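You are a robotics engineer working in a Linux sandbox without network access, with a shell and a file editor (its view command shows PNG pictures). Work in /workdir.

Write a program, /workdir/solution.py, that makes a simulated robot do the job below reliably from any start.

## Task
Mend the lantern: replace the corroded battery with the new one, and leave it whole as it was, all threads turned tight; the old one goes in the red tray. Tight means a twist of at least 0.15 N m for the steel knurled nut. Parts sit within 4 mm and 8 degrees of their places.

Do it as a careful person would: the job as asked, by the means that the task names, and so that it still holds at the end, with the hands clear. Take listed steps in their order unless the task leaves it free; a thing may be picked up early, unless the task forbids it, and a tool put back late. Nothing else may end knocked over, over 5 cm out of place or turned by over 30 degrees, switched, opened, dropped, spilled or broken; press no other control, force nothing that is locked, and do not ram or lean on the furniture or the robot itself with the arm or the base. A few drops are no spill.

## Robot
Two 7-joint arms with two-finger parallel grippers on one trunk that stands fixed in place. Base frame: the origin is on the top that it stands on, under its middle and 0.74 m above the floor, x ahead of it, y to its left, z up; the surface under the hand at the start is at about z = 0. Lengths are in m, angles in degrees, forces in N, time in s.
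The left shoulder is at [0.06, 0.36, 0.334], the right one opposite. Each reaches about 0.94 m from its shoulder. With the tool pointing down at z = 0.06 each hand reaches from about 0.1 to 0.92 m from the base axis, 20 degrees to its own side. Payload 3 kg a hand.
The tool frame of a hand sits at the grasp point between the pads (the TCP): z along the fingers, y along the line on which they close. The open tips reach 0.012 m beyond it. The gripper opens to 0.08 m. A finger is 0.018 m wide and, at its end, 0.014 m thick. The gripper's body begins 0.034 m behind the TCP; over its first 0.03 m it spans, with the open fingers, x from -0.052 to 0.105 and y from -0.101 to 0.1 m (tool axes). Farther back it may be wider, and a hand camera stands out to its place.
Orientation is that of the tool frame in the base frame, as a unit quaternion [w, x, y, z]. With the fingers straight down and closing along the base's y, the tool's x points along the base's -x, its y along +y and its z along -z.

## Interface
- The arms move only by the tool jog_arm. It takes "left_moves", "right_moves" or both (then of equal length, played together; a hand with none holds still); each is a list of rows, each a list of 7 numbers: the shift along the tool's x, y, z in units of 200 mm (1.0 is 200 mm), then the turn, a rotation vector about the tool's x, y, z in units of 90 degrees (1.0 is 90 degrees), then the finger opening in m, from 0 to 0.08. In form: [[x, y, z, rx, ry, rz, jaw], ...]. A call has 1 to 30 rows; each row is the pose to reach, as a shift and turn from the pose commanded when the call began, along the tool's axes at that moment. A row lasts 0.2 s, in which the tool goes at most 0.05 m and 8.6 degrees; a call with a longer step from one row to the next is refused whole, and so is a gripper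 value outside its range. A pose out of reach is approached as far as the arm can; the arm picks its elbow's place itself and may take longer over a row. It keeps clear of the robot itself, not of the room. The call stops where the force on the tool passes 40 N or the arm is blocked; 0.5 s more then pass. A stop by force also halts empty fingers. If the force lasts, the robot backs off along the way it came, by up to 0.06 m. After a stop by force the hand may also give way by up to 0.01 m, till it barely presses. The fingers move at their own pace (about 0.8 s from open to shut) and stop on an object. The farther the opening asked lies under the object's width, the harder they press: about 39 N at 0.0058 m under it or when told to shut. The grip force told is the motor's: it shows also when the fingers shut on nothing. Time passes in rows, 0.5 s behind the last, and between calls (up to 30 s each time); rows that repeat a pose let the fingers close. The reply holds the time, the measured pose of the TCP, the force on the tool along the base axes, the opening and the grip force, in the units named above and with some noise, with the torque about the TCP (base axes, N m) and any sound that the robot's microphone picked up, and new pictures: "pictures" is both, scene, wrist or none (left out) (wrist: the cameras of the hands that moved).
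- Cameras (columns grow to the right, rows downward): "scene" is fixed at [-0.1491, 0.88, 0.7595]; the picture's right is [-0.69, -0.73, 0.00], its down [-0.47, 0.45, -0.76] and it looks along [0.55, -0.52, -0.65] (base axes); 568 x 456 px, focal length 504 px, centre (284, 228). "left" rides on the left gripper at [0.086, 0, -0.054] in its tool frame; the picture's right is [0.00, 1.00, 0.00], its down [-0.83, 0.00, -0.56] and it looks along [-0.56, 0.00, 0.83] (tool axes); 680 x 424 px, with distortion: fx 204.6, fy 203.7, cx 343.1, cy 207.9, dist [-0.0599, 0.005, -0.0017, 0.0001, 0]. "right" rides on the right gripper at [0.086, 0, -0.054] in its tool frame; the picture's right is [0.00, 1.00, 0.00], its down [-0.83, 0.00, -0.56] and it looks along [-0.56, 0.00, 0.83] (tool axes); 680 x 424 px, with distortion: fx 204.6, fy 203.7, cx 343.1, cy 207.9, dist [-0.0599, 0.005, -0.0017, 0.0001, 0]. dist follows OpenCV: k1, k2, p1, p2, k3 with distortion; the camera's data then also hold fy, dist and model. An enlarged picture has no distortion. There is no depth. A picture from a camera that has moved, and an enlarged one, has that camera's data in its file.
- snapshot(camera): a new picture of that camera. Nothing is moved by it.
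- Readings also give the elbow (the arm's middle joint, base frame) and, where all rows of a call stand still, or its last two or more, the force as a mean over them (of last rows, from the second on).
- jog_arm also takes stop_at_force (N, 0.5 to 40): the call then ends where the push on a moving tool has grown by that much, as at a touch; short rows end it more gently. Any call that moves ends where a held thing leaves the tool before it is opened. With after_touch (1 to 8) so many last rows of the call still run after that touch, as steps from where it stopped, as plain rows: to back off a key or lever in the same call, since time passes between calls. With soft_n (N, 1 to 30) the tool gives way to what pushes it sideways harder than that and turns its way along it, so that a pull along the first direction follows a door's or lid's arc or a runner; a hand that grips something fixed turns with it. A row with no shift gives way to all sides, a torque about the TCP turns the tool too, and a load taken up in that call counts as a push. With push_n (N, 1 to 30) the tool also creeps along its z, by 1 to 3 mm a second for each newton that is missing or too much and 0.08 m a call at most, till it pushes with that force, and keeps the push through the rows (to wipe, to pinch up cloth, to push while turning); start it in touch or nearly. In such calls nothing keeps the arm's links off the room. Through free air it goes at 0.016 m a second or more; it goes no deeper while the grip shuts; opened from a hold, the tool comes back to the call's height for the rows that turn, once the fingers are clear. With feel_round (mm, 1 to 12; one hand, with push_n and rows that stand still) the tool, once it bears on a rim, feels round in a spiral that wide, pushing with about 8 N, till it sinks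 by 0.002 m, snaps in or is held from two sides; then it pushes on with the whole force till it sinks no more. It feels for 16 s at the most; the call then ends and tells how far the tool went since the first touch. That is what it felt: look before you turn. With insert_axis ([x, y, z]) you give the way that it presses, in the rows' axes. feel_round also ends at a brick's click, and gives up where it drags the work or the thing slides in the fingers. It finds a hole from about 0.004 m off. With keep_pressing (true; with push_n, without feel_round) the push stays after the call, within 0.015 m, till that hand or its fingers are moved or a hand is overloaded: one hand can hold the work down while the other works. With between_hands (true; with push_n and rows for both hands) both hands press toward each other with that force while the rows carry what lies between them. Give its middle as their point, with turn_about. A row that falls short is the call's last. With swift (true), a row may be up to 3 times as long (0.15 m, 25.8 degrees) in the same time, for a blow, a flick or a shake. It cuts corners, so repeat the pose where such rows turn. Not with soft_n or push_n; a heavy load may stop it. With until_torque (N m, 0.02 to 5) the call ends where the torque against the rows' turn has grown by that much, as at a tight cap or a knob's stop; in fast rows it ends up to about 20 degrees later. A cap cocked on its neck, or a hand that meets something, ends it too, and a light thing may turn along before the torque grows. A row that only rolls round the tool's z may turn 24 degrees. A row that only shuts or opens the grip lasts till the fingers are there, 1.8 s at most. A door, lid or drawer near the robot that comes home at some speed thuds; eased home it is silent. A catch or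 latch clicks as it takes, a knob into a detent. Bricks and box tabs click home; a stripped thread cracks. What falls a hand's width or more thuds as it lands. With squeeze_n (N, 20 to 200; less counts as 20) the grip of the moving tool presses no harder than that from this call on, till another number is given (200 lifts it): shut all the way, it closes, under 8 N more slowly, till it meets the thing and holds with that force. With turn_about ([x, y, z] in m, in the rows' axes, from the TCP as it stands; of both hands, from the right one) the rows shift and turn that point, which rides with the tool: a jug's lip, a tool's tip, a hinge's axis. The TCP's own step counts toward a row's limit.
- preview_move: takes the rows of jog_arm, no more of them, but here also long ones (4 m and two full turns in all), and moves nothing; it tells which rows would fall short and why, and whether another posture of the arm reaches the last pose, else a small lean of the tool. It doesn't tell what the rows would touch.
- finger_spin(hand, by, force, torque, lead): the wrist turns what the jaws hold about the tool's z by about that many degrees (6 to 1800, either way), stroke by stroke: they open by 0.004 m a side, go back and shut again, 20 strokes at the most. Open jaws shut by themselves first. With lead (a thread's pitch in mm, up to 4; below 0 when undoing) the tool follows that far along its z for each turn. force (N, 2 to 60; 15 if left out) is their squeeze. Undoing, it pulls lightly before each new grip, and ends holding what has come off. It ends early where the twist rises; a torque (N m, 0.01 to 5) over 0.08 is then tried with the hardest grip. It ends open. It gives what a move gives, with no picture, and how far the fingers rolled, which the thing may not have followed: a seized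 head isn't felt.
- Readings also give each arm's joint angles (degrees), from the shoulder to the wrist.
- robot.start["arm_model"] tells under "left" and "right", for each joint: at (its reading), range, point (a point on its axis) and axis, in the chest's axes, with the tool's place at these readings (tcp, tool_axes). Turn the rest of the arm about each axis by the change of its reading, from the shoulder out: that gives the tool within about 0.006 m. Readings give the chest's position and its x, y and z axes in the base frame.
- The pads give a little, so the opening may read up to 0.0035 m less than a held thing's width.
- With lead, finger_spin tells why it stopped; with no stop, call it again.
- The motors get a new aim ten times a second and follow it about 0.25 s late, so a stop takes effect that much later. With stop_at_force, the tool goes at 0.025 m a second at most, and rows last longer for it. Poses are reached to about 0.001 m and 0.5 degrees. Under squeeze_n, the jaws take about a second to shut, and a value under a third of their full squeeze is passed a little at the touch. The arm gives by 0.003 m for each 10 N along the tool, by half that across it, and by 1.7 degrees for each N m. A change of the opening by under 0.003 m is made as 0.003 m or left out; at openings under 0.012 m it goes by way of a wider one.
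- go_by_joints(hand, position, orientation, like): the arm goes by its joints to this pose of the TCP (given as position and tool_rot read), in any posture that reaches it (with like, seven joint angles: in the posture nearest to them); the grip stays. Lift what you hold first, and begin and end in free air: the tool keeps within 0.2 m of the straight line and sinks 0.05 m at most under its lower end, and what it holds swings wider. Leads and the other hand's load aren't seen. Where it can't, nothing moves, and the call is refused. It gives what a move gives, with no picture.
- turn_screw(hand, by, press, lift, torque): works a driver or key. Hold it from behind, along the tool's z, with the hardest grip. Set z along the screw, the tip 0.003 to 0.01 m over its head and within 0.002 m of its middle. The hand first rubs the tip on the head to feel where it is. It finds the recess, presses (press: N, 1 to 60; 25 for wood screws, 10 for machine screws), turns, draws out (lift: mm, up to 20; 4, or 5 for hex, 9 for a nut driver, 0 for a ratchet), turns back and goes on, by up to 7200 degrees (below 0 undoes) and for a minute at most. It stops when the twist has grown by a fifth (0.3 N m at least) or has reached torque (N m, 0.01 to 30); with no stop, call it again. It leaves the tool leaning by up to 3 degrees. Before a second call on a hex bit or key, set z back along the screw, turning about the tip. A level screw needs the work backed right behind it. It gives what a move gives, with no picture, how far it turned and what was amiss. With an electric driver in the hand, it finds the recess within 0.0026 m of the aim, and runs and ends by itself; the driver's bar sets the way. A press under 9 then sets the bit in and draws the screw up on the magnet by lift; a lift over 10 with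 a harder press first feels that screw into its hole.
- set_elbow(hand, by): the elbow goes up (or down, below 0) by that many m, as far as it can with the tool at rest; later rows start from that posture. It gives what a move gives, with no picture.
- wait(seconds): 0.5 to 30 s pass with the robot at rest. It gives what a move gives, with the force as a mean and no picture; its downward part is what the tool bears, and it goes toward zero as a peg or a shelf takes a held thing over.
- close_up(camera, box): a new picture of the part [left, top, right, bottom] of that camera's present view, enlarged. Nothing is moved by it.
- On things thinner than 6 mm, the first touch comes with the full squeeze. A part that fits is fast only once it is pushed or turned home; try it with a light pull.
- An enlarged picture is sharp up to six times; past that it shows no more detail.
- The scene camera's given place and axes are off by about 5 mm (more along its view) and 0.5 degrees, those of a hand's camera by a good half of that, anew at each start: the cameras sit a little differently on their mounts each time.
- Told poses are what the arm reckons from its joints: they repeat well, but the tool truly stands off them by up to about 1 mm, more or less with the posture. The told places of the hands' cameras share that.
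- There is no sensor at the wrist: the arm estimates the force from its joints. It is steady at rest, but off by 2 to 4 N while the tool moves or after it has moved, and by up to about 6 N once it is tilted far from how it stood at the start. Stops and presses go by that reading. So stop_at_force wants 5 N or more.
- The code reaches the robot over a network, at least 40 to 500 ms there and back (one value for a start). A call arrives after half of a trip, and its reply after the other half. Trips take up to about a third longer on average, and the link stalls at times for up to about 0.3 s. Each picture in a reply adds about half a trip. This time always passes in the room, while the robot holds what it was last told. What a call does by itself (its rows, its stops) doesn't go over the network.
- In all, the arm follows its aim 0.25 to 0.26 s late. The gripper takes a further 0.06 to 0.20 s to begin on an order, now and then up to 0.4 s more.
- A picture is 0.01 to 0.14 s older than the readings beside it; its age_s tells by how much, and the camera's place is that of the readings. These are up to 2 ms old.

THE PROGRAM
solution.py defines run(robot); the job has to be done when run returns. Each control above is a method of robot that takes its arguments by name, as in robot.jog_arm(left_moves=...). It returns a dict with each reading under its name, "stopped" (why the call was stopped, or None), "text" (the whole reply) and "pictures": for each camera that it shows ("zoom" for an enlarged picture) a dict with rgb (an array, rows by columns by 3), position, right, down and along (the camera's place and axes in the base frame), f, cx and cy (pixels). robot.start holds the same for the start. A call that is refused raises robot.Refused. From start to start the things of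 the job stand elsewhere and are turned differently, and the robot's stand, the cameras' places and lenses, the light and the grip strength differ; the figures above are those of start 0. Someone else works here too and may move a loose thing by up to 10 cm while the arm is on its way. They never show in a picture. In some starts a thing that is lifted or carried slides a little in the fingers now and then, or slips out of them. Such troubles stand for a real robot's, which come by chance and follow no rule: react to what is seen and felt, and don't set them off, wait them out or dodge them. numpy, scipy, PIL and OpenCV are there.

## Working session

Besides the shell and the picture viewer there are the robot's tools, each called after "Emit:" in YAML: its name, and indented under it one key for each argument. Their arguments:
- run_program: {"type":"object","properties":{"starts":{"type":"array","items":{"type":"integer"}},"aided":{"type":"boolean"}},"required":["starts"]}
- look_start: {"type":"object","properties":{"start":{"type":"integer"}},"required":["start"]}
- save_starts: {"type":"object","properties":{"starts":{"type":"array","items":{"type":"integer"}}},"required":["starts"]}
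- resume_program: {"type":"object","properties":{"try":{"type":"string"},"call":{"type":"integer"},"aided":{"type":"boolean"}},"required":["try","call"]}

Start 0 reads:
time: 0.0
left_position: [0.3826, 0.5524, 0.3935]
left_tool_rot: [0.001, -0.001, 1.0, 0.0]
left_ft_force: [0.0, 0.0, 0.0]
left_ft_torque: [0.0, 0.0, -0.01]
left_width: 0.08
left_grip_force: 0.0
left_joint angles: [-25.3, -33.1, -4.7, 141.5, -2.7, 71.5, -28.3]
left_elbow: [-0.037, 0.3219, 0.6439]
right_position: [0.5664, 0.0074, 0.3326]
right_tool_rot: [0.0, 0.0, 1.0, 0.0]
right_ft_force: [0.1, 0.1, 0.2]
right_ft_torque: [-0.02, 0.01, 0.0]
right_width: 0.08
right_grip_force: 0.0
right_joint angles: [31.6, 13.5, 4.8, 100.8, -1.3, 65.8, 36.8]
right_elbow: [0.1871, -0.2741, 0.6219]
chest position: [0.0001, 0.0, 0.3341]
chest axes: [[1.0, 0.0004, 0.0], [-0.0004, 1.0, 0.0], [0.0, 0.0, 1.0]]
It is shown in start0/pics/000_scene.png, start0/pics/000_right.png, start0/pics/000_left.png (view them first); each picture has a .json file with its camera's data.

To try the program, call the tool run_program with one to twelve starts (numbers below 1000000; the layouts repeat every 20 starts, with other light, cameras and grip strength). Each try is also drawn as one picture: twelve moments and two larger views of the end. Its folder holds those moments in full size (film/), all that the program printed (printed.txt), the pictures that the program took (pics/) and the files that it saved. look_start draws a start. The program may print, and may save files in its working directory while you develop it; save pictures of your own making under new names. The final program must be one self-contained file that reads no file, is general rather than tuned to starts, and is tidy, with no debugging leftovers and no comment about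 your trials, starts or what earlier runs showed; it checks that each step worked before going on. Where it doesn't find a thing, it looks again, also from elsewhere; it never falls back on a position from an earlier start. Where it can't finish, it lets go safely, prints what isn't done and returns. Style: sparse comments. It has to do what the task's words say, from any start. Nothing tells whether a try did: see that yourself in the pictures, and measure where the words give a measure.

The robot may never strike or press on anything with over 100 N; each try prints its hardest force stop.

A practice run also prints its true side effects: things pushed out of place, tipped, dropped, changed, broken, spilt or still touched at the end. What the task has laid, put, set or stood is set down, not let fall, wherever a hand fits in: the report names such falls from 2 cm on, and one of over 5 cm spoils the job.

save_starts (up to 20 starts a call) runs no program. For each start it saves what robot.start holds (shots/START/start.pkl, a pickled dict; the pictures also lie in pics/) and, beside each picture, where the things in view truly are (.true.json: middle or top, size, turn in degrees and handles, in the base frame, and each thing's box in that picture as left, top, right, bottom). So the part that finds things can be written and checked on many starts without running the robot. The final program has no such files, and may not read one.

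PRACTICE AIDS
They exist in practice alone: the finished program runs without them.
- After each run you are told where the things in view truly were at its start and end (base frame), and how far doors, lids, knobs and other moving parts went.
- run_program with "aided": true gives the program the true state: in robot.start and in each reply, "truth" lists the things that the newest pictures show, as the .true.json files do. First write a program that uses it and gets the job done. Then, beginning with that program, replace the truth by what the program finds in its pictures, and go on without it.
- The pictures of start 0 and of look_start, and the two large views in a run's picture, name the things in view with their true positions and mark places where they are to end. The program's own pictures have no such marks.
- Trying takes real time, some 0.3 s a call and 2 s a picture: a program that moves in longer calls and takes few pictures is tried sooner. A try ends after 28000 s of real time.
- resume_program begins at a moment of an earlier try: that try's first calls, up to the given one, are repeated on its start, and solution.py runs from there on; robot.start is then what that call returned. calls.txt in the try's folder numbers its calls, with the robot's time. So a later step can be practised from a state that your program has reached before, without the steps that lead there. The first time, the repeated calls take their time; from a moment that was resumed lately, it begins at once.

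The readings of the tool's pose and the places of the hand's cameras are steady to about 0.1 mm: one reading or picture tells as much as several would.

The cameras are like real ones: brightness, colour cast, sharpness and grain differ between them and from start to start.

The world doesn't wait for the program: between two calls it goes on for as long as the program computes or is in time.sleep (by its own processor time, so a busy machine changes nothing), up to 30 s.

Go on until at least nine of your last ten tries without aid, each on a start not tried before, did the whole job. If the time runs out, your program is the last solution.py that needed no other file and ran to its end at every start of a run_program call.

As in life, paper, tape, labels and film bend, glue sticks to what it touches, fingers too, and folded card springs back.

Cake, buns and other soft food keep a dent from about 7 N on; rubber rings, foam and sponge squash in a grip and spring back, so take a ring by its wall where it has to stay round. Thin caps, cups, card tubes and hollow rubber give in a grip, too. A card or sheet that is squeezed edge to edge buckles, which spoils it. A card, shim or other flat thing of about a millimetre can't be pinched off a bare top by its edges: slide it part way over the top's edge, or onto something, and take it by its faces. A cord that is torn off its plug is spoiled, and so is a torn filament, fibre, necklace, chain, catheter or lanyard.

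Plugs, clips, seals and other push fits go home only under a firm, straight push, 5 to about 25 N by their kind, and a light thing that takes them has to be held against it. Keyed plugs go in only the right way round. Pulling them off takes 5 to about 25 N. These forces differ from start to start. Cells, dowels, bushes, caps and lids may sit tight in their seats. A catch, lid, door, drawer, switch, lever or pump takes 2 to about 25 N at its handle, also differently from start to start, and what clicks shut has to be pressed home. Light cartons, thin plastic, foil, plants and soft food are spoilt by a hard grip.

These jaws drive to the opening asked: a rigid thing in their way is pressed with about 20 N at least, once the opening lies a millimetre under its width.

```bash
cd /workdir; ls -laR . | head -50; cat start0/pics/*.json
```

```text
.:
total 16
drwxr-xr-x  4 agent agent 4096 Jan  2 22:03 .
drwxr-xr-x 22 root  root  4096 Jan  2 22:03 ..
drwxr-xr-x  2 agent agent 4096 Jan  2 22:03 pics
drwxr-xr-x  3 agent agent 4096 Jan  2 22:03 start0

./pics:
total 8
drwxr-xr-x 2 agent agent 4096 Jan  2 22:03 .
drwxr-xr-x 4 agent agent 4096 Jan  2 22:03 ..

./start0:
total 12
drwxr-xr-x 3 agent agent 4096 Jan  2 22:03 .
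drwxr-xr-x 4 agent agent 4096 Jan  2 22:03 ..
drwxr-xr-x 2 agent agent 4096 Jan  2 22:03 pics

./start0/pics:
total 1152
drwxr-xr-x 2 agent agent   4096 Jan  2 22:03 .
drwxr-xr-x 3 agent agent   4096 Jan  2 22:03 ..
-rw-r--r-- 1 agent agent    274 Jan  1  1970 000_left.json
-rw-r--r-- 1 agent agent 413218 Jan  1  1970 000_left.png
-rw-r--r-- 1 agent agent    271 Jan  1  1970 000_right.json
-rw-r--r-- 1 agent agent 345485 Jan  1  1970 000_right.png
-rw-r--r-- 1 agent agent    196 Jan  1  1970 000_scene.json
-rw-r--r-- 1 agent agent 396162 Jan  1  1970 000_scene.png
{"position": [0.2964, 0.5535, 0.4474], "right": [-0.0009, 1.0, -0.001], "down": [0.8266, 0.0013, 0.5627], "along": [0.5627, -0.0003, -0.8266], "f": 204.6, "cx": 343.1, "cy": 207.9, "fy": 203.7, "dist": [-0.0599, 0.005, -0.0017, 0.0001, 0], "model": "radial", "age_s": 0.101}{"position": [0.4786, 0.0056, 0.3873], "right": [0.0002, 1.0, -0.0022], "down": [0.827, 0.0011, 0.5624], "along": [0.5624, -0.002, -0.827], "f": 204.6, "cx": 343.1, "cy": 207.9, "fy": 203.7, "dist": [-0.0599, 0.005, -0.0017, 0.0001, 0], "model": "radial", "age_s": 0.113}{"position": [-0.1491, 0.88, 0.7595], "right": [-0.6879, -0.7258, 0.0], "down": [-0.475, 0.4502, -0.756], "along": [0.5487, -0.5201, -0.6545], "f": 503.5, "cx": 284.0, "cy": 228.0, "age_s": 0.118}
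```

View /workdir/start0/pics/000_scene.png

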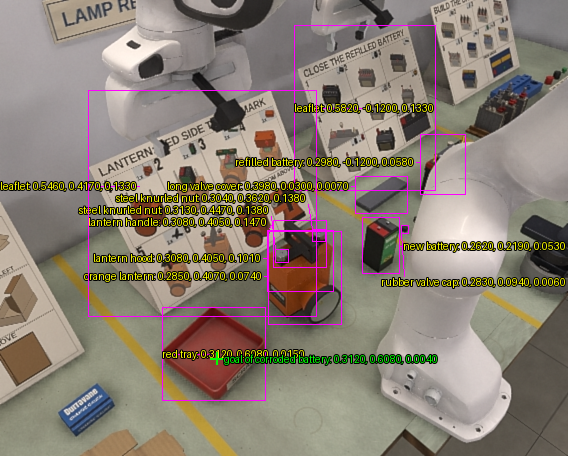

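View /workdir/start0/pics/000_right.png

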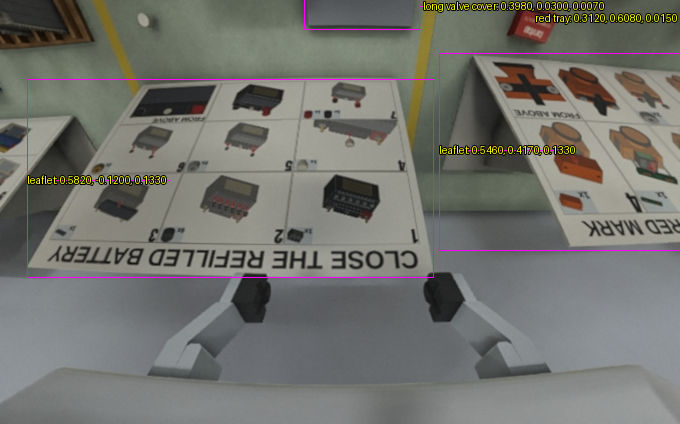

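View /workdir/start0/pics/000_left.png

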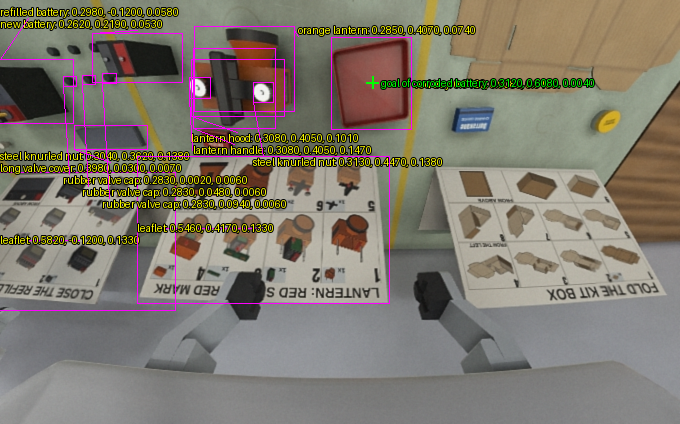

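Emit:
save_starts:
  starts: [0,1,2,3,4,5,6,7,8,9,10,11,12,13,14,15,16,17,18,19]

```text
shots/0: start.pkl, pics/000_scene.true.json, pics/000_right.true.json, pics/000_left.true.json
shots/1: start.pkl, pics/000_scene.true.json, pics/000_right.true.json, pics/000_left.true.json
shots/2: start.pkl, pics/000_scene.true.json, pics/000_right.true.json, pics/000_left.true.json
shots/3: start.pkl, pics/000_scene.true.json, pics/000_right.true.json, pics/000_left.true.json
shots/4: start.pkl, pics/000_scene.true.json, pics/000_right.true.json, pics/000_left.true.json
shots/5: start.pkl, pics/000_scene.true.json, pics/000_right.true.json, pics/000_left.true.json
shots/6: start.pkl, pics/000_scene.true.json, pics/000_right.true.json, pics/000_left.true.json
shots/7: start.pkl, pics/000_scene.true.json, pics/000_right.true.json, pics/000_left.true.json
shots/8: start.pkl, pics/000_scene.true.json, pics/000_right.true.json, pics/000_left.true.json
shots/9: start.pkl, pics/000_scene.true.json, pics/000_right.true.json, pics/000_left.true.json
shots/10: start.pkl, pics/000_scene.true.json, pics/000_right.true.json, pics/000_left.true.json
shots/11: start.pkl, pics/000_scene.true.json, pics/000_right.true.json, pics/000_left.true.json
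shots/12: start.pkl, pics/000_scene.true.json, pics/000_right.true.json, pics/000_left.true.json
shots/13: start.pkl, pics/000_scene.true.json, pics/000_right.true.json, pics/000_left.true.json
shots/14: start.pkl, pics/000_scene.true.json, pics/000_right.true.json, pics/000_left.true.json
shots/15: start.pkl, pics/000_scene.true.json, pics/000_right.true.json, pics/000_left.true.json
shots/16: start.pkl, pics/000_scene.true.json, pics/000_right.true.json, pics/000_left.true.json
shots/17: start.pkl, pics/000_scene.true.json, pics/000_right.true.json, pics/000_left.true.json
shots/18: start.pkl, pics/000_scene.true.json, pics/000_right.true.json, pics/000_left.true.json
shots/19: start.pkl, pics/000_scene.true.json, pics/000_right.true.json, pics/000_left.true.json
```

```bash
cd /workdir; ls -R shots | head -40; nproc; free -g; python3 -c "import cv2, scipy, numpy; print(cv2.__version__, scipy.__version__, numpy.__version__)"; python3 --version
```

```text
shots:
0
1
10
11
12
13
14
15
16
17
18
19
2
3
4
5
6
7
8
9

shots/0:
pics
start.pkl

shots/0/pics:
000_left.json
000_left.png
000_left.true.json
000_right.json
000_right.png
000_right.true.json
000_scene.json
000_scene.png
000_scene.true.json

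shots/1:
pics
start.pkl
2
               total        used        free      shared  buff/cache   available
Mem:               3           0           3           0           0           3
Swap:              0           0           0
4.12.0 1.16.1 2.3.5
Python 3.13.15
```

```bash
cd /workdir; cat shots/0/pics/000_scene.true.json; echo; cat shots/0/pics/000_left.true.json; echo; python3 -c "
import pickle
d=pickle.load(open('shots/0/start.pkl','rb'))
for k,v in d.items():
    if k=='pictures':
        for c,p in v.items(): print(c,{a:(b if a!='rgb' else b.shape) for a,b in p.items()})
    else: print(k,v)
"
```

```text
{"time_s": 0.0, "things": [{"name": "orange lantern", "centre": [0.285, 0.407, 0.074], "size": [0.104, 0.104, 0.147], "yaw": -96.0, "tilt": 0, "foot_top_z": [0.0, 0.147], "box": [268, 231, 341, 324]}, {"name": "new battery", "centre": [0.262, 0.219, 0.053], "size": [0.047, 0.047, 0.106], "yaw": -92.0, "tilt": 0, "foot_top_z": [0.0, 0.106], "box": [362, 217, 399, 273]}, {"name": "lantern hood", "centre": [0.308, 0.405, 0.101], "size": [0.106, 0.058, 0.047], "yaw": -96.0, "tilt": 0, "foot_top_z": [0.078, 0.125], "box": [267, 230, 333, 291]}, {"name": "lantern handle", "centre": [0.308, 0.405, 0.147], "size": [0.104, 0.084, 0.044], "yaw": -96.0, "tilt": 0, "foot_top_z": [0.125, 0.169], "box": [273, 220, 326, 267]}, {"name": "steel knurled nut", "centre": [0.313, 0.447, 0.138], "size": [0.022, 0.022, 0.014], "yaw": -96.0, "tilt": 0, "foot_top_z": [0.131, 0.145], "box": [275, 249, 288, 262]}, {"name": "steel knurled nut", "centre": [0.304, 0.362, 0.138], "size": [0.022, 0.022, 0.014], "yaw": -96.0, "tilt": 0, "foot_top_z": [0.131, 0.145], "box": [312, 229, 325, 241]}, {"name": "scrap tray", "top": [0.312, 0.608, 0.004], "size": [0.124, 0.124], "yaw": -81.0}, {"name":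 "leaflet", "centre": [0.582, -0.12, 0.133], "size": [0.42, 0.193, 0.265], "yaw": -90.0, "tilt": 0, "foot_top_z": [0.0, 0.265], "box": [294, 25, 435, 190]}, {"name": "long valve cover", "centre": [0.398, 0.03, 0.007], "size": [0.147, 0.044, 0.015], "yaw": -90.0, "tilt": 0, "foot_top_z": [0.0, 0.015], "box": [355, 176, 407, 213]}, {"name": "leaflet", "centre": [0.546, 0.417, 0.133], "size": [0.42, 0.193, 0.265], "yaw": -90.0, "tilt": 0, "foot_top_z": [0.0, 0.265], "box": [88, 90, 316, 316]}, {"name": "red tray", "centre": [0.312, 0.608, 0.015], "size": [0.13, 0.13, 0.03], "yaw": -81.0, "tilt": 0, "foot_top_z": [0.0, 0.03], "box": [162, 307, 265, 400]}, {"name": "refilled battery", "centre": [0.298, -0.12, 0.058], "size": [0.15, 0.087, 0.115], "yaw": -90.0, "tilt": 0, "foot_top_z": [0.0, 0.115], "box": [420, 134, 465, 194]}, {"name": "rubber valve cap", "centre": [0.283, 0.002, 0.006], "size": [0.014, 0.014, 0.011], "yaw": -90.0, "tilt": 0, "foot_top_z": [0.0, 0.011]}, {"name": "rubber valve cap", "centre": [0.283, 0.048, 0.006], "size": [0.014, 0.014, 0.011], "yaw": -90.0, "tilt": 0, "foot_top_z": [0.0, 0.011]}, {"name": "rubber valve cap", "centre": [0.283, 0.094, 0.006], "size": [0.014, 0.014, 0.011], "yaw": -90.0, "tilt": 0, "foot_top_z": [0.0, 0.011], "box": [401, 225, 408, 233]}]}
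{"time_s": 0.0, "things": [{"name": "orange lantern", "centre": [0.285, 0.407, 0.074], "size": [0.104, 0.104, 0.147], "yaw": -96.0, "tilt": 0, "foot_top_z": [0.0, 0.147], "box": [194, 26, 294, 111]}, {"name": "new battery", "centre": [0.262, 0.219, 0.053], "size": [0.047, 0.047, 0.106], "yaw": -92.0, "tilt": 0, "foot_top_z": [0.0, 0.106], "box": [92, 33, 182, 82]}, {"name": "lantern hood", "centre": [0.308, 0.405, 0.101], "size": [0.106, 0.058, 0.047], "yaw": -96.0, "tilt": 0, "foot_top_z": [0.078, 0.125], "box": [191, 59, 284, 116]}, {"name": "lantern handle", "centre": [0.308, 0.405, 0.147], "size": [0.104, 0.084, 0.044], "yaw": -96.0, "tilt": 0, "foot_top_z": [0.125, 0.169], "box": [193, 48, 275, 128]}, {"name": "steel knurled nut", "centre": [0.313, 0.447, 0.138], "size": [0.022, 0.022, 0.014], "yaw": -96.0, "tilt": 0, "foot_top_z": [0.131, 0.145], "box": [253, 82, 273, 102]}, {"name": "steel knurled nut", "centre": [0.304, 0.362, 0.138], "size": [0.022, 0.022, 0.014], "yaw": -96.0, "tilt": 0, "foot_top_z": [0.131, 0.145], "box": [189, 77, 210, 98]}, {"name": "scrap tray", "top": [0.312, 0.608, 0.004], "size": [0.124, 0.124], "yaw": -81.0}, {"name": "leaflet", "centre": [0.582, -0.12, 0.133], "size": [0.42, 0.193, 0.265], "yaw": -90.0, "tilt": 0, "foot_top_z": [0.0, 0.265], "box": [-17, 172, 175, 310]}, {"name": "long valve cover", "centre": [0.398, 0.03, 0.007], "size": [0.147, 0.044, 0.015], "yaw": -90.0, "tilt": 0, "foot_top_z": [0.0, 0.015], "box": [74, 125, 147, 149]}, {"name": "leaflet", "centre": [0.546, 0.417, 0.133], "size": [0.42, 0.193, 0.265], "yaw": -90.0, "tilt": 0, "foot_top_z": [0.0, 0.265], "box": [137, 156, 389, 303]}, {"name": "red tray", "centre": [0.312, 0.608, 0.015], "size": [0.13, 0.13, 0.03], "yaw": -81.0, "tilt": 0, "foot_top_z": [0.0, 0.03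], "box": [331, 37, 411, 129]}, {"name": "refilled battery", "centre": [0.298, -0.12, 0.058], "size": [0.15, 0.087, 0.115], "yaw": -90.0, "tilt": 0, "foot_top_z": [0.0, 0.115], "box": [-16, 59, 73, 123]}, {"name": "rubber valve cap", "centre": [0.283, 0.002, 0.006], "size": [0.014, 0.014, 0.011], "yaw": -90.0, "tilt": 0, "foot_top_z": [0.0, 0.011], "box": [63, 76, 76, 86]}, {"name": "rubber valve cap", "centre": [0.283, 0.048, 0.006], "size": [0.014, 0.014, 0.011], "yaw": -90.0, "tilt": 0, "foot_top_z": [0.0, 0.011], "box": [82, 75, 95, 84]}, {"name": "rubber valve cap", "centre": [0.283, 0.094, 0.006], "size": [0.014, 0.014, 0.011], "yaw": -90.0, "tilt": 0, "foot_top_z": [0.0, 0.011], "box": [102, 73, 116, 83]}]}
stopped None
text time: 0.0
left_position: [0.3826, 0.5524, 0.3935]
left_tool_rot: [0.001, -0.001, 1.0, 0.0]
left_ft_force: [0.0, 0.0, 0.0]
left_ft_torque: [0.0, 0.0, -0.01]
left_width: 0.08
left_grip_force: 0.0
left_joint angles: [-25.3, -33.1, -4.7, 141.5, -2.7, 71.5, -28.3]
left_elbow: [-0.037, 0.3219, 0.6439]
right_position: [0.5664, 0.0074, 0.3326]
right_tool_rot: [0.0, 0.0, 1.0, 0.0]
right_ft_force: [0.1, 0.1, 0.2]
right_ft_torque: [-0.02, 0.01, 0.0]
right_width: 0.08
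right_grip_force: 0.0
right_joint angles: [31.6, 13.5, 4.8, 100.8, -1.3, 65.8, 36.8]
right_elbow: [0.1871, -0.2741, 0.6219]
chest position: [0.0001, 0.0, 0.3341]
chest axes: [[1.0, 0.0004, 0.0], [-0.0004, 1.0, 0.0], [0.0, 0.0, 1.0]]
time 0.0
left_position [0.3826, 0.5524, 0.3935]
left_tool_rot [0.001, -0.001, 1.0, 0.0]
left_ft_force [0.0, 0.0, 0.0]
left_ft_torque [0.0, 0.0, -0.01]
left_width 0.08
left_grip_force 0.0
left_joint angles [-25.3, -33.1, -4.7, 141.5, -2.7, 71.5, -28.3]
left_elbow [-0.037, 0.3219, 0.6439]
right_position [0.5664, 0.0074, 0.3326]
right_tool_rot [0.0, 0.0, 1.0, 0.0]
right_ft_force [0.1, 0.1, 0.2]
right_ft_torque [-0.02, 0.01, 0.0]
right_width 0.08
right_grip_force 0.0
right_joint angles [31.6, 13.5, 4.8, 100.8, -1.3, 65.8, 36.8]
right_elbow [0.1871, -0.2741, 0.6219]
chest position [0.0001, 0.0, 0.3341]
chest axes [[1.0, 0.0004, 0.0], [-0.0004, 1.0, 0.0], [0.0, 0.0, 1.0]]
scene {'position': array([-0.1491,  0.88  ,  0.7595]), 'right': array([-0.6879, -0.7258,  0.    ]), 'down': array([-0.475 ,  0.4502, -0.756 ]), 'along': array([ 0.5487, -0.5201, -0.6545]), 'f': 503.5, 'cx': 284.0, 'cy': 228.0, 'age_s': 0.118, 'rgb': (456, 568, 3)}
right {'position': array([0.4786, 0.0056, 0.3873]), 'right': array([ 2.0e-04,  1.0e+00, -2.2e-03]), 'down': array([0.827 , 0.0011, 0.5624]), 'along': array([ 0.5624, -0.002 , -0.827 ]), 'f': 204.6, 'cx': 343.1, 'cy': 207.9, 'fy': 203.7, 'dist': array([-0.0599,  0.005 , -0.0017,  0.0001,  0.    ]), 'model': 'radial', 'age_s': 0.113, 'rgb': (424, 680, 3)}
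left {'position': array([0.2964, 0.5535, 0.4474]), 'right': array([-9.e-04,  1.e+00, -1.e-03]), 'down': array([0.8266, 0.0013, 0.5627]), 'along': array([ 5.627e-01, -3.000e-04, -8.266e-01]), 'f': 204.6, 'cx': 343.1, 'cy': 207.9, 'fy': 203.7, 'dist': array([-0.0599,  0.005 , -0.0017,  0.0001,  0.    ]), 'model': 'radial', 'age_s': 0.101, 'rgb': (424, 680, 3)}
arm_model {'left': {'at': [-25.29, -33.12, -4.69, 141.48, -2.69, 71.51, -28.31], 'range': [[-164.0, 164.0], [-99.0, 99.0], [-164.0, 164.0], [6.0, 174.0], [-164.0, 164.0], [-33.0, 179.0], [-209.0, 119.0]], 'point': [[0.06, 0.36, 0.0], [0.06, 0.36, 0.0], [-0.0961, 0.2863, 0.2647], [-0.0367, 0.3218, 0.3096], [0.3049, 0.5106, 0.2664], [0.3049, 0.5106, 0.2664], [0.3825, 0.5525, 0.1595]], 'axis': [[0.0, 0.0, -1.0], [-0.4271, 0.9042, 0.0], [0.4941, 0.2334, -0.8375], [-0.4876, 0.8719, -0.0447], [-0.8349, -0.4507, 0.316], [-0.4751, 0.88, -0.0002], [-0.0011, -0.0004, 1.0]], 'slides': [False, False, False, False, False, False, False], 'tcp': [0.3826, 0.5525, 0.0595], 'tool_axes': [[-1.0, -0.0009, -0.0011], [-0.0009, 1.0, 0.0004], [0.0011, 0.0004, -1.0]]}, 'right': {'at': [31.58, 13.46, 4.78, 100.84, -1.27, 65.76, 36.77], 'range': [[-164.0, 164.0], [-99.0, 99.0], [-164.0, 164.0], [6.0, 174.0], [-164.0, 164.0], [-33.0, 179.0], [-209.0, 119.0]], 'point': [[0.06, -0.36, 0.0], [0.06, -0.36, 0.0], [0.1227, -0.3215, 0.3074], [0.1872, -0.2737, 0.2882], [0.496, -0.0455, 0.2057], [0.496, -0.0455, 0.2057], [0.5665, 0.0071, 0.0986]], 'axis': [[0.0, 0.0, 1.0], [-0.5236, 0.8519, 0.0], [0.1983, 0.1219, 0.9725], [-0.5909, 0.8065, 0.0194], [0.7307, 0.5453, -0.4108], [-0.5984, 0.8012, -0.0009], [0.0003, -0.0008, -1.0]], 'slides': [False, False, False, False, False, False, False], 'tcp': [0.5666, 0.007, -0.0014], 'tool_axes': [[-1.0, 0.0002, -0.0003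], [0.0002, 1.0, -0.0008], [0.0003, -0.0008, -1.0]]}}
```

```bash
cd /workdir; mkdir -p v; python3 -c "
from PIL import Image
for cam,name in (('scene','s'),('left','l')):
  for g in range(2):
    ims=[Image.open(f'shots/{i}/pics/000_{cam}.png') for i in range(g*10,g*10+9+1)]
    w,h=ims[0].size
    M=Image.new('RGB',(w*3,h*4))
    for i,im in enumerate(ims): M.paste(im,((i%3)*w,(i//3)*h))
    M.save(f'v/{name}{g}.png')
Image.open('shots/0/pics/000_scene.png').resize((1704,1368),Image.LANCZOS).save('v/big.png')
"
```

```text
(no output)
```

View /workdir/v/big.png

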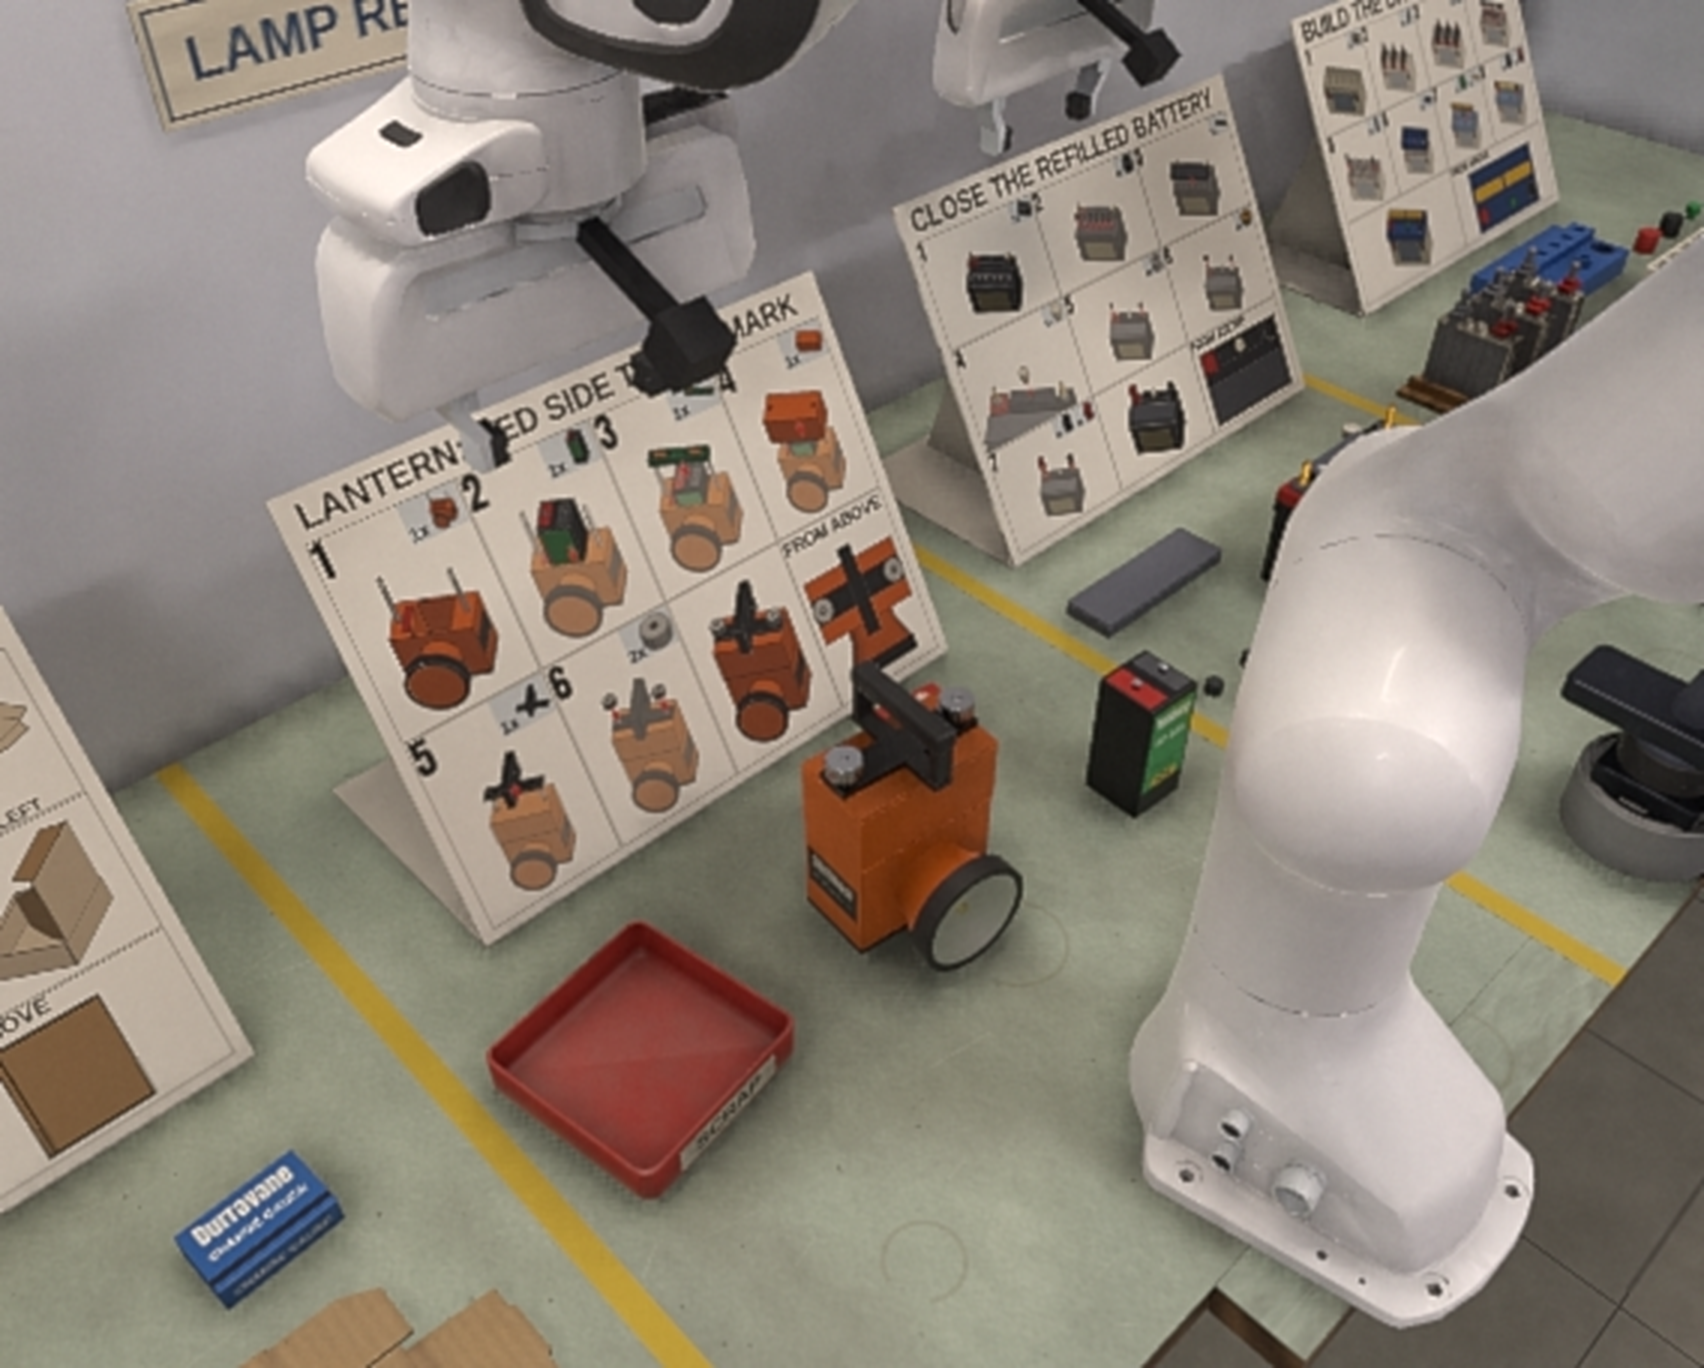

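View /workdir/v/s0.png

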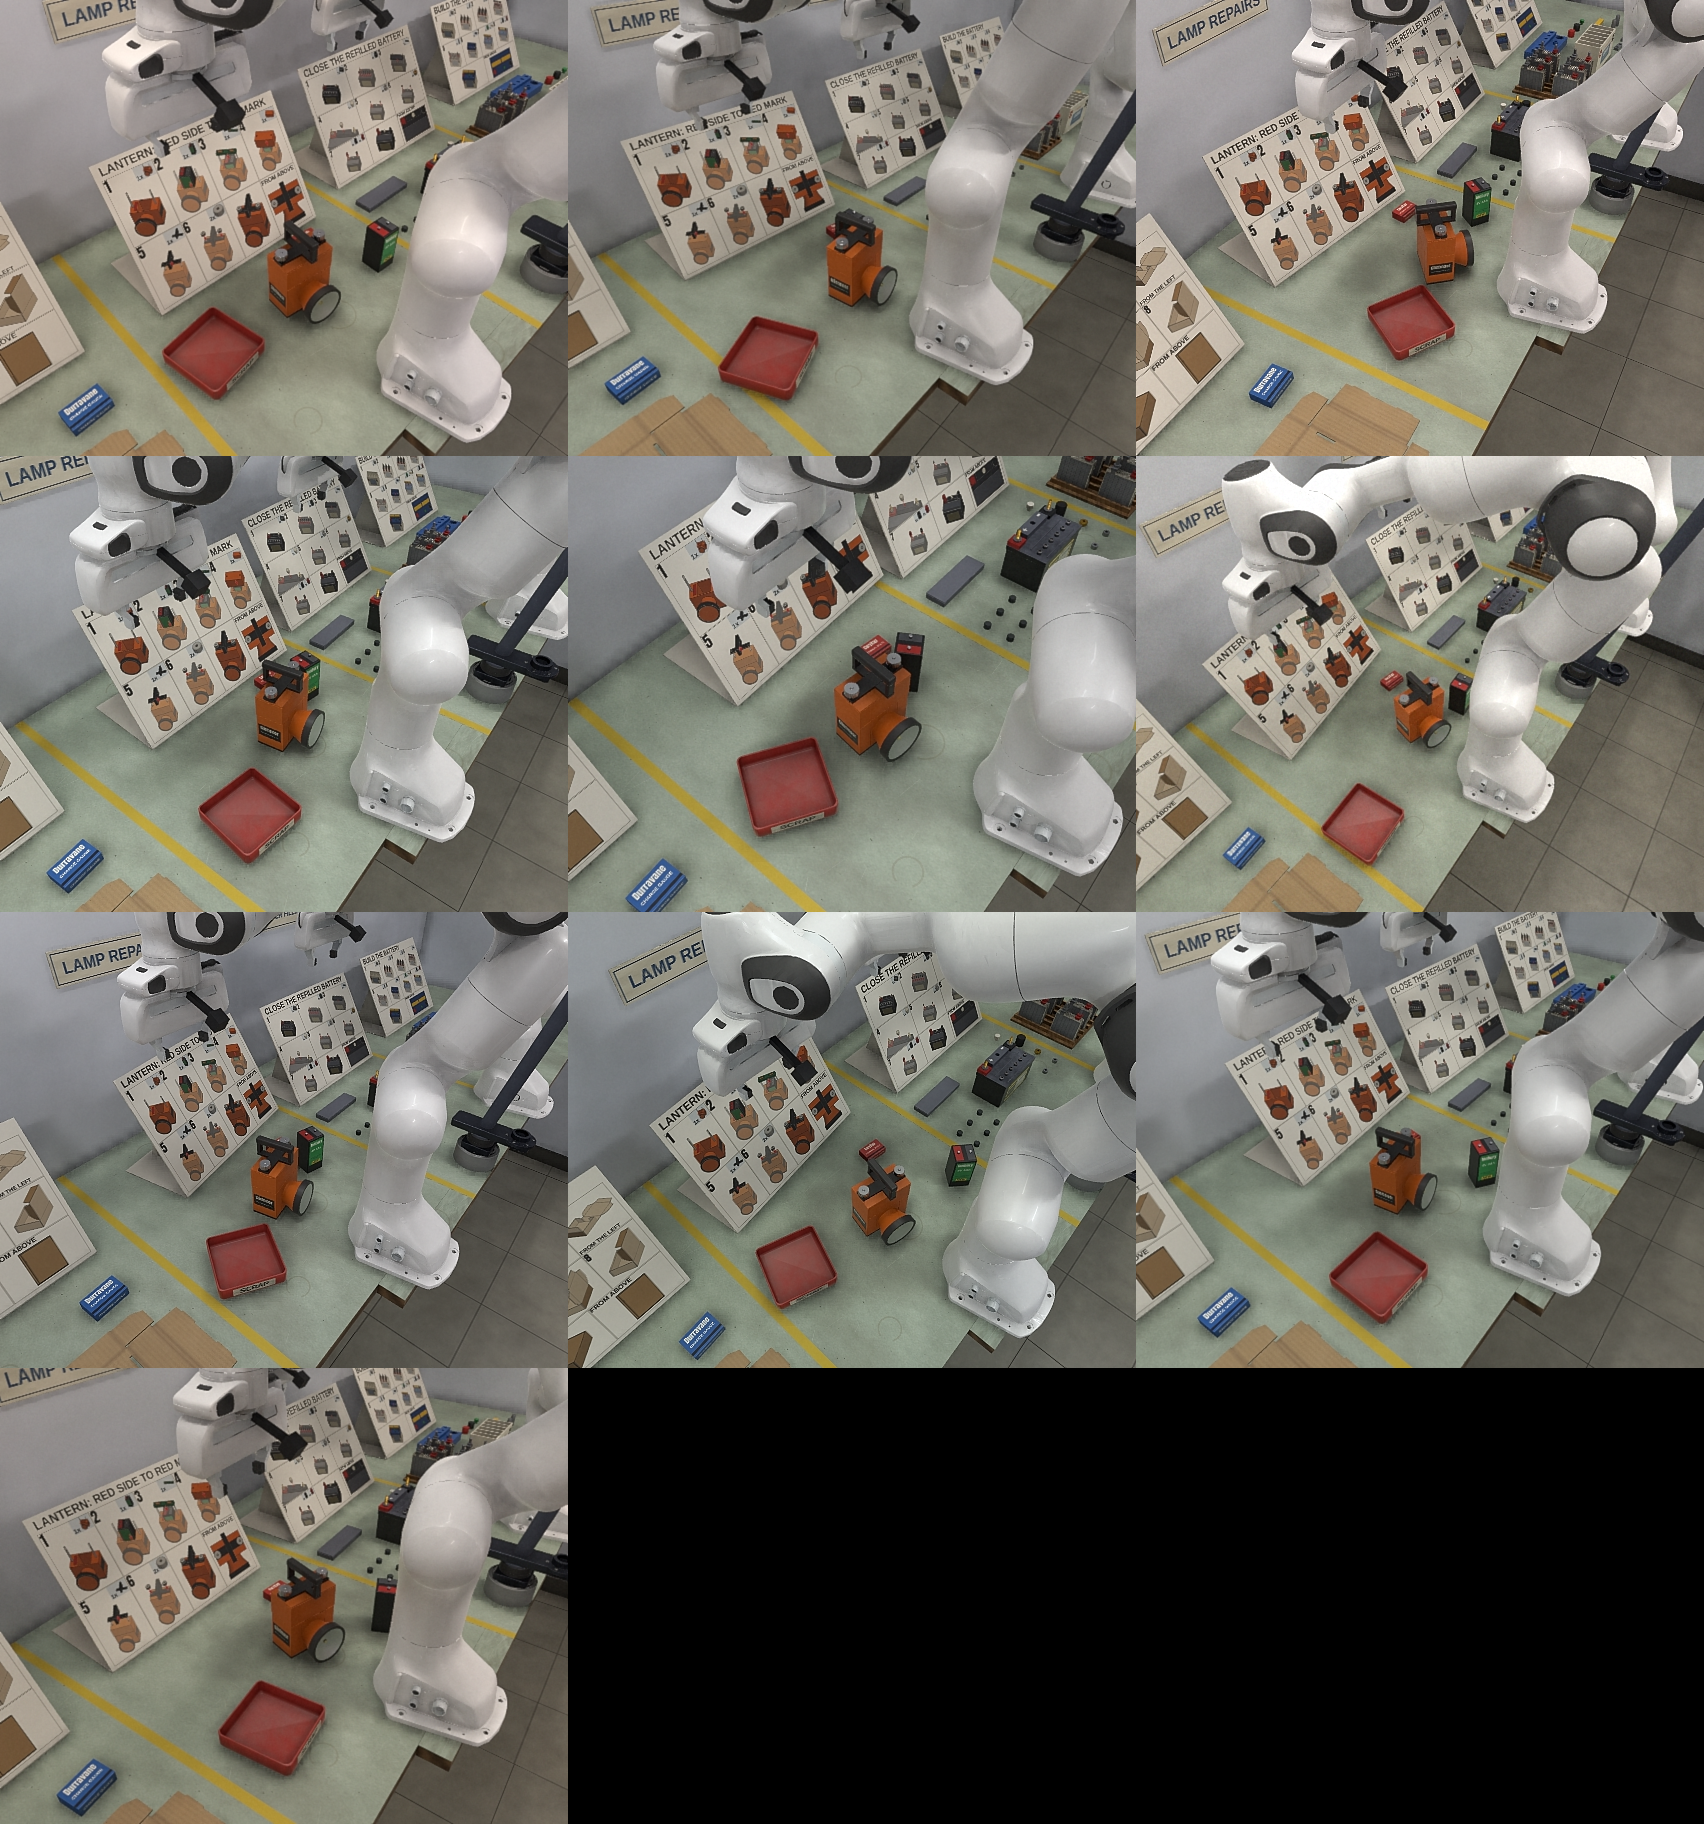

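```bash
cd /workdir; cat > tab.py <<'E'
import json,pickle
for i in range(20):
    T={}
    for c in ('scene','left','right'):
        for t in json.load(open(f'shots/{i}/pics/000_{c}.true.json'))['things']:
            T[(t['name'],tuple(t.get('centre',t.get('top'))))]=t
    d=pickle.load(open(f'shots/{i}/start.pkl','rb'))
    print('---',i,d['left_position'],d['right_position'],d['chest position'], d['pictures']['left']['f'], d['pictures']['left']['rgb'].shape)
    for (n,c),t in T.items():
        if n in('rubber valve cap','scrap tray','refilled battery','long valve cover'): continue
        if n=='leaflet' and c[1]<0.2: continue
        print('   ',n,c,t['size'],t['yaw'])
E
python3 tab.py
```

```text
--- 0 [0.3826, 0.5524, 0.3935] [0.5664, 0.0074, 0.3326] [0.0001, 0.0, 0.3341] 204.6 (424, 680, 3)
    orange lantern (0.285, 0.407, 0.074) [0.104, 0.104, 0.147] -96.0
    new battery (0.262, 0.219, 0.053) [0.047, 0.047, 0.106] -92.0
    lantern hood (0.308, 0.405, 0.101) [0.106, 0.058, 0.047] -96.0
    lantern handle (0.308, 0.405, 0.147) [0.104, 0.084, 0.044] -96.0
    steel knurled nut (0.313, 0.447, 0.138) [0.022, 0.022, 0.014] -96.0
    steel knurled nut (0.304, 0.362, 0.138) [0.022, 0.022, 0.014] -96.0
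    leaflet (0.546, 0.417, 0.133) [0.42, 0.193, 0.265] -90.0
    red tray (0.312, 0.608, 0.015) [0.13, 0.13, 0.03] -81.0
--- 1 [0.4662, 0.5089, 0.3451] [0.4781, 0.083, 0.3717] [-0.0001, -0.0, 0.3338] 204.6 (424, 680, 3)
    orange lantern (0.231, 0.401, 0.074) [0.104, 0.104, 0.147] -83.0
    new battery (0.337, 0.326, 0.053) [0.047, 0.047, 0.106] -90.0
    lantern hood (0.254, 0.403, 0.101) [0.106, 0.058, 0.047] -83.0
    lantern handle (0.254, 0.403, 0.147) [0.104, 0.084, 0.044] -83.0
    steel knurled nut (0.248, 0.446, 0.138) [0.022, 0.022, 0.014] -83.0
    steel knurled nut (0.259, 0.361, 0.138) [0.022, 0.022, 0.014] -83.0
    leaflet (0.607, 0.409, 0.133) [0.42, 0.193, 0.265] -94.0
    red bolt carton (0.408, 0.284, 0.01) [0.055, 0.036, 0.019] -98.0
    red tray (0.235, 0.641, 0.015) [0.13, 0.13, 0.03] -67.0
--- 2 [0.3656, 0.5305, 0.4154] [0.584, 0.0025, 0.3923] [-0.0001, -0.0, 0.334] 204.6 (424, 680, 3)
    orange lantern (0.247, 0.388, 0.074) [0.104, 0.104, 0.147] -49.0
    new battery (0.257, 0.217, 0.053) [0.047, 0.047, 0.106] -125.0
    lantern hood (0.265, 0.403, 0.101) [0.106, 0.058, 0.047] -49.0
    lantern handle (0.265, 0.403, 0.147) [0.104, 0.084, 0.044] -49.0
    steel knurled nut (0.236, 0.436, 0.138) [0.022, 0.022, 0.014] -49.0
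    steel knurled nut (0.293, 0.371, 0.138) [0.022, 0.022, 0.014] -49.0
    leaflet (0.581, 0.401, 0.133) [0.42, 0.193, 0.265] -100.0
    red tray (0.225, 0.575, 0.015) [0.13, 0.13, 0.03] -121.0
--- 3 [0.3891, 0.5566, 0.3484] [0.4842, 0.0252, 0.326] [0.0, -0.0, 0.3339] 204.6 (424, 680, 3)
    orange lantern (0.268, 0.379, 0.074) [0.104, 0.104, 0.147] -82.0
    new battery (0.321, 0.265, 0.053) [0.047, 0.047, 0.106] -101.0
    lantern hood (0.29, 0.383, 0.101) [0.106, 0.058, 0.047] -82.0
    lantern handle (0.29, 0.383, 0.147) [0.104, 0.084, 0.044] -82.0
    steel knurled nut (0.284, 0.425, 0.138) [0.022, 0.022, 0.014] -82.0
    steel knurled nut (0.296, 0.34, 0.138) [0.022, 0.022, 0.014] -82.0
    leaflet (0.55, 0.368, 0.133) [0.42, 0.193, 0.265] -92.0
    red tray (0.208, 0.582, 0.015) [0.13, 0.13, 0.03] -97.0
--- 4 [0.3731, 0.4999, 0.3477] [0.5192, 0.0791, 0.395] [0.0, 0.0, 0.3339] 204.6 (424, 680, 3)
    orange lantern (0.289, 0.418, 0.074) [0.104, 0.104, 0.147] -99.0
    new battery (0.325, 0.298, 0.053) [0.047, 0.047, 0.106] -60.0
    lantern hood (0.311, 0.415, 0.101) [0.106, 0.058, 0.047] -99.0
    lantern handle (0.311, 0.415, 0.147) [0.104, 0.084, 0.044] -99.0
    steel knurled nut (0.318, 0.457, 0.138) [0.022, 0.022, 0.014] -99.0
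    steel knurled nut (0.305, 0.372, 0.138) [0.022, 0.022, 0.014] -99.0
    red tray (0.338, 0.589, 0.015) [0.13, 0.13, 0.03] -122.0
    leaflet (0.613, 0.321, 0.133) [0.42, 0.193, 0.265] -89.0
    red bolt carton (0.408, 0.284, 0.01) [0.055, 0.036, 0.019] -98.0
--- 5 [0.4392, 0.508, 0.3625] [0.5222, 0.0917, 0.3986] [-0.0001, 0.0001, 0.3339] 204.6 (424, 680, 3)
    orange lantern (0.239, 0.361, 0.074) [0.104, 0.104, 0.147] -105.0
    new battery (0.211, 0.244, 0.053) [0.047, 0.047, 0.106] -85.0
    lantern hood (0.261, 0.354, 0.101) [0.106, 0.058, 0.047] -105.0
    lantern handle (0.261, 0.354, 0.147) [0.104, 0.084, 0.044] -105.0
    steel knurled nut (0.273, 0.396, 0.138) [0.022, 0.022, 0.014] -105.0
    steel knurled nut (0.25, 0.313, 0.138) [0.022, 0.022, 0.014] -105.0
    leaflet (0.576, 0.425, 0.133) [0.42, 0.193, 0.265] -81.0
    red bolt carton (0.408, 0.284, 0.01) [0.055, 0.036, 0.019] -98.0
    red tray (0.202, 0.636, 0.015) [0.13, 0.13, 0.03] -86.0
--- 6 [0.4229, 0.5214, 0.3805] [0.4853, 0.0121, 0.412] [-0.0, -0.0, 0.334] 204.6 (424, 680, 3)
    orange lantern (0.271, 0.425, 0.074) [0.104, 0.104, 0.147] -78.0
    new battery (0.308, 0.284, 0.053) [0.047, 0.047, 0.106] -105.0
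    lantern hood (0.294, 0.43, 0.101) [0.106, 0.058, 0.047] -78.0
    lantern handle (0.294, 0.43, 0.147) [0.104, 0.084, 0.044] -78.0
    steel knurled nut (0.284, 0.472, 0.138) [0.022, 0.022, 0.014] -78.0
    steel knurled nut (0.303, 0.388, 0.138) [0.022, 0.022, 0.014] -78.0
    leaflet (0.584, 0.364, 0.133) [0.42, 0.193, 0.265] -80.0
    red tray (0.227, 0.601, 0.015) [0.13, 0.13, 0.03] -122.0
    red bolt carton (0.408, 0.284, 0.01) [0.055, 0.036, 0.019] -98.0
--- 7 [0.4625, 0.4995, 0.3855] [0.5358, 0.094, 0.3776] [-0.0002, 0.0, 0.3341] 204.6 (424, 680, 3)
    orange lantern (0.265, 0.409, 0.074) [0.104, 0.104, 0.147] -105.0
    new battery (0.215, 0.207, 0.053) [0.047, 0.047, 0.106] -133.0
    lantern hood (0.288, 0.403, 0.101) [0.106, 0.058, 0.047] -105.0
    lantern handle (0.288, 0.403, 0.147) [0.104, 0.084, 0.044] -105.0
    steel knurled nut (0.298, 0.445, 0.138) [0.022, 0.022, 0.014] -105.0
    steel knurled nut (0.277, 0.362, 0.138) [0.022, 0.022, 0.014] -105.0
    leaflet (0.604, 0.443, 0.133) [0.42, 0.193, 0.265] -83.0
    red tray (0.333, 0.61, 0.015) [0.13, 0.13, 0.03] -111.0
    red bolt carton (0.408, 0.284, 0.01) [0.055, 0.036, 0.019] -98.0
--- 8 [0.3795, 0.5592, 0.4155] [0.5564, 0.0667, 0.3577] [-0.0, -0.0, 0.3341] 204.6 (424, 680, 3)
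    orange lantern (0.296, 0.421, 0.074) [0.104, 0.104, 0.147] -79.0
    new battery (0.202, 0.277, 0.053) [0.047, 0.047, 0.106] -124.0
    lantern hood (0.319, 0.426, 0.101) [0.106, 0.058, 0.047] -79.0
    lantern handle (0.319, 0.426, 0.147) [0.104, 0.084, 0.044] -79.0
    steel knurled nut (0.311, 0.468, 0.138) [0.022, 0.022, 0.014] -79.0
    steel knurled nut (0.327, 0.383, 0.138) [0.022, 0.022, 0.014] -79.0
    leaflet (0.608, 0.339, 0.133) [0.42, 0.193, 0.265] -84.0
    red bolt carton (0.408, 0.284, 0.01) [0.055, 0.036, 0.019] -98.0
    red tray (0.207, 0.607, 0.015) [0.13, 0.13, 0.03] -90.0
--- 9 [0.3441, 0.4606, 0.3611] [0.6106, 0.0302, 0.3064] [-0.0001, -0.0002, 0.3341] 204.6 (424, 680, 3)
    orange lantern (0.265, 0.378, 0.074) [0.104, 0.104, 0.147] -107.0
    new battery (0.175, 0.246, 0.053) [0.047, 0.047, 0.106] -67.0
    lantern hood (0.287, 0.371, 0.101) [0.106, 0.058, 0.047] -107.0
    lantern handle (0.287, 0.371, 0.147) [0.104, 0.084, 0.044] -107.0
    steel knurled nut (0.3, 0.412, 0.138) [0.022, 0.022, 0.014] -107.0
    steel knurled nut (0.275, 0.33, 0.138) [0.022, 0.022, 0.014] -107.0
    leaflet (0.606, 0.428, 0.133) [0.42, 0.193, 0.265] -93.0
    red tray (0.207, 0.583, 0.015) [0.13, 0.13, 0.03] -84.0
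    red bolt carton (0.408, 0.284, 0.01) [0.055, 0.036, 0.019] -98.0
--- 10 [0.4183, 0.5058, 0.3252] [0.4853, 0.0184, 0.3197] [0.0001, 0.0, 0.334] 204.6 (424, 680, 3)
    orange lantern (0.261, 0.389, 0.074) [0.104, 0.104, 0.147] -69.0
    new battery (0.297, 0.268, 0.053) [0.047, 0.047, 0.106] -93.0
    lantern hood (0.282, 0.397, 0.101) [0.106, 0.058, 0.047] -69.0
    lantern handle (0.282, 0.397, 0.147) [0.104, 0.084, 0.044] -69.0
    steel knurled nut (0.267, 0.438, 0.138) [0.022, 0.022, 0.014] -69.0
    steel knurled nut (0.297, 0.357, 0.138) [0.022, 0.022, 0.014] -69.0
    leaflet (0.591, 0.383, 0.133) [0.42, 0.193, 0.265] -83.0
    red tray (0.275, 0.571, 0.015) [0.13, 0.13, 0.03] -110.0
    red bolt carton (0.408, 0.284, 0.01) [0.055, 0.036, 0.019] -98.0
--- 11 [0.3717, 0.5716, 0.3408] [0.5294, 0.0882, 0.3513] [-0.0001, -0.0, 0.3341] 204.6 (424, 680, 3)
    orange lantern (0.287, 0.368, 0.074) [0.104, 0.104, 0.147] -81.0
    new battery (0.252, 0.224, 0.053) [0.047, 0.047, 0.106] -111.0
    lantern hood (0.309, 0.372, 0.101) [0.106, 0.058, 0.047] -81.0
    lantern handle (0.309, 0.372, 0.147) [0.104, 0.084, 0.044] -81.0
    steel knurled nut (0.303, 0.415, 0.138) [0.022, 0.022, 0.014] -81.0
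    steel knurled nut (0.316, 0.33, 0.138) [0.022, 0.022, 0.014] -81.0
    red tray (0.324, 0.636, 0.015) [0.13, 0.13, 0.03] -121.0
    leaflet (0.586, 0.407, 0.133) [0.42, 0.193, 0.265] -96.0
    red bolt carton (0.408, 0.284, 0.01) [0.055, 0.036, 0.019] -98.0
    blue gauge carton (0.368, 0.82, 0.01) [0.07, 0.045, 0.02] -86.0Traceback (most recent call last):
  File "/workdir/tab.py", line 12, in <module>
    print('   ',n,c,t['size'],t['yaw'])
                    ~^^^^^^^^
KeyError: 'size'
```

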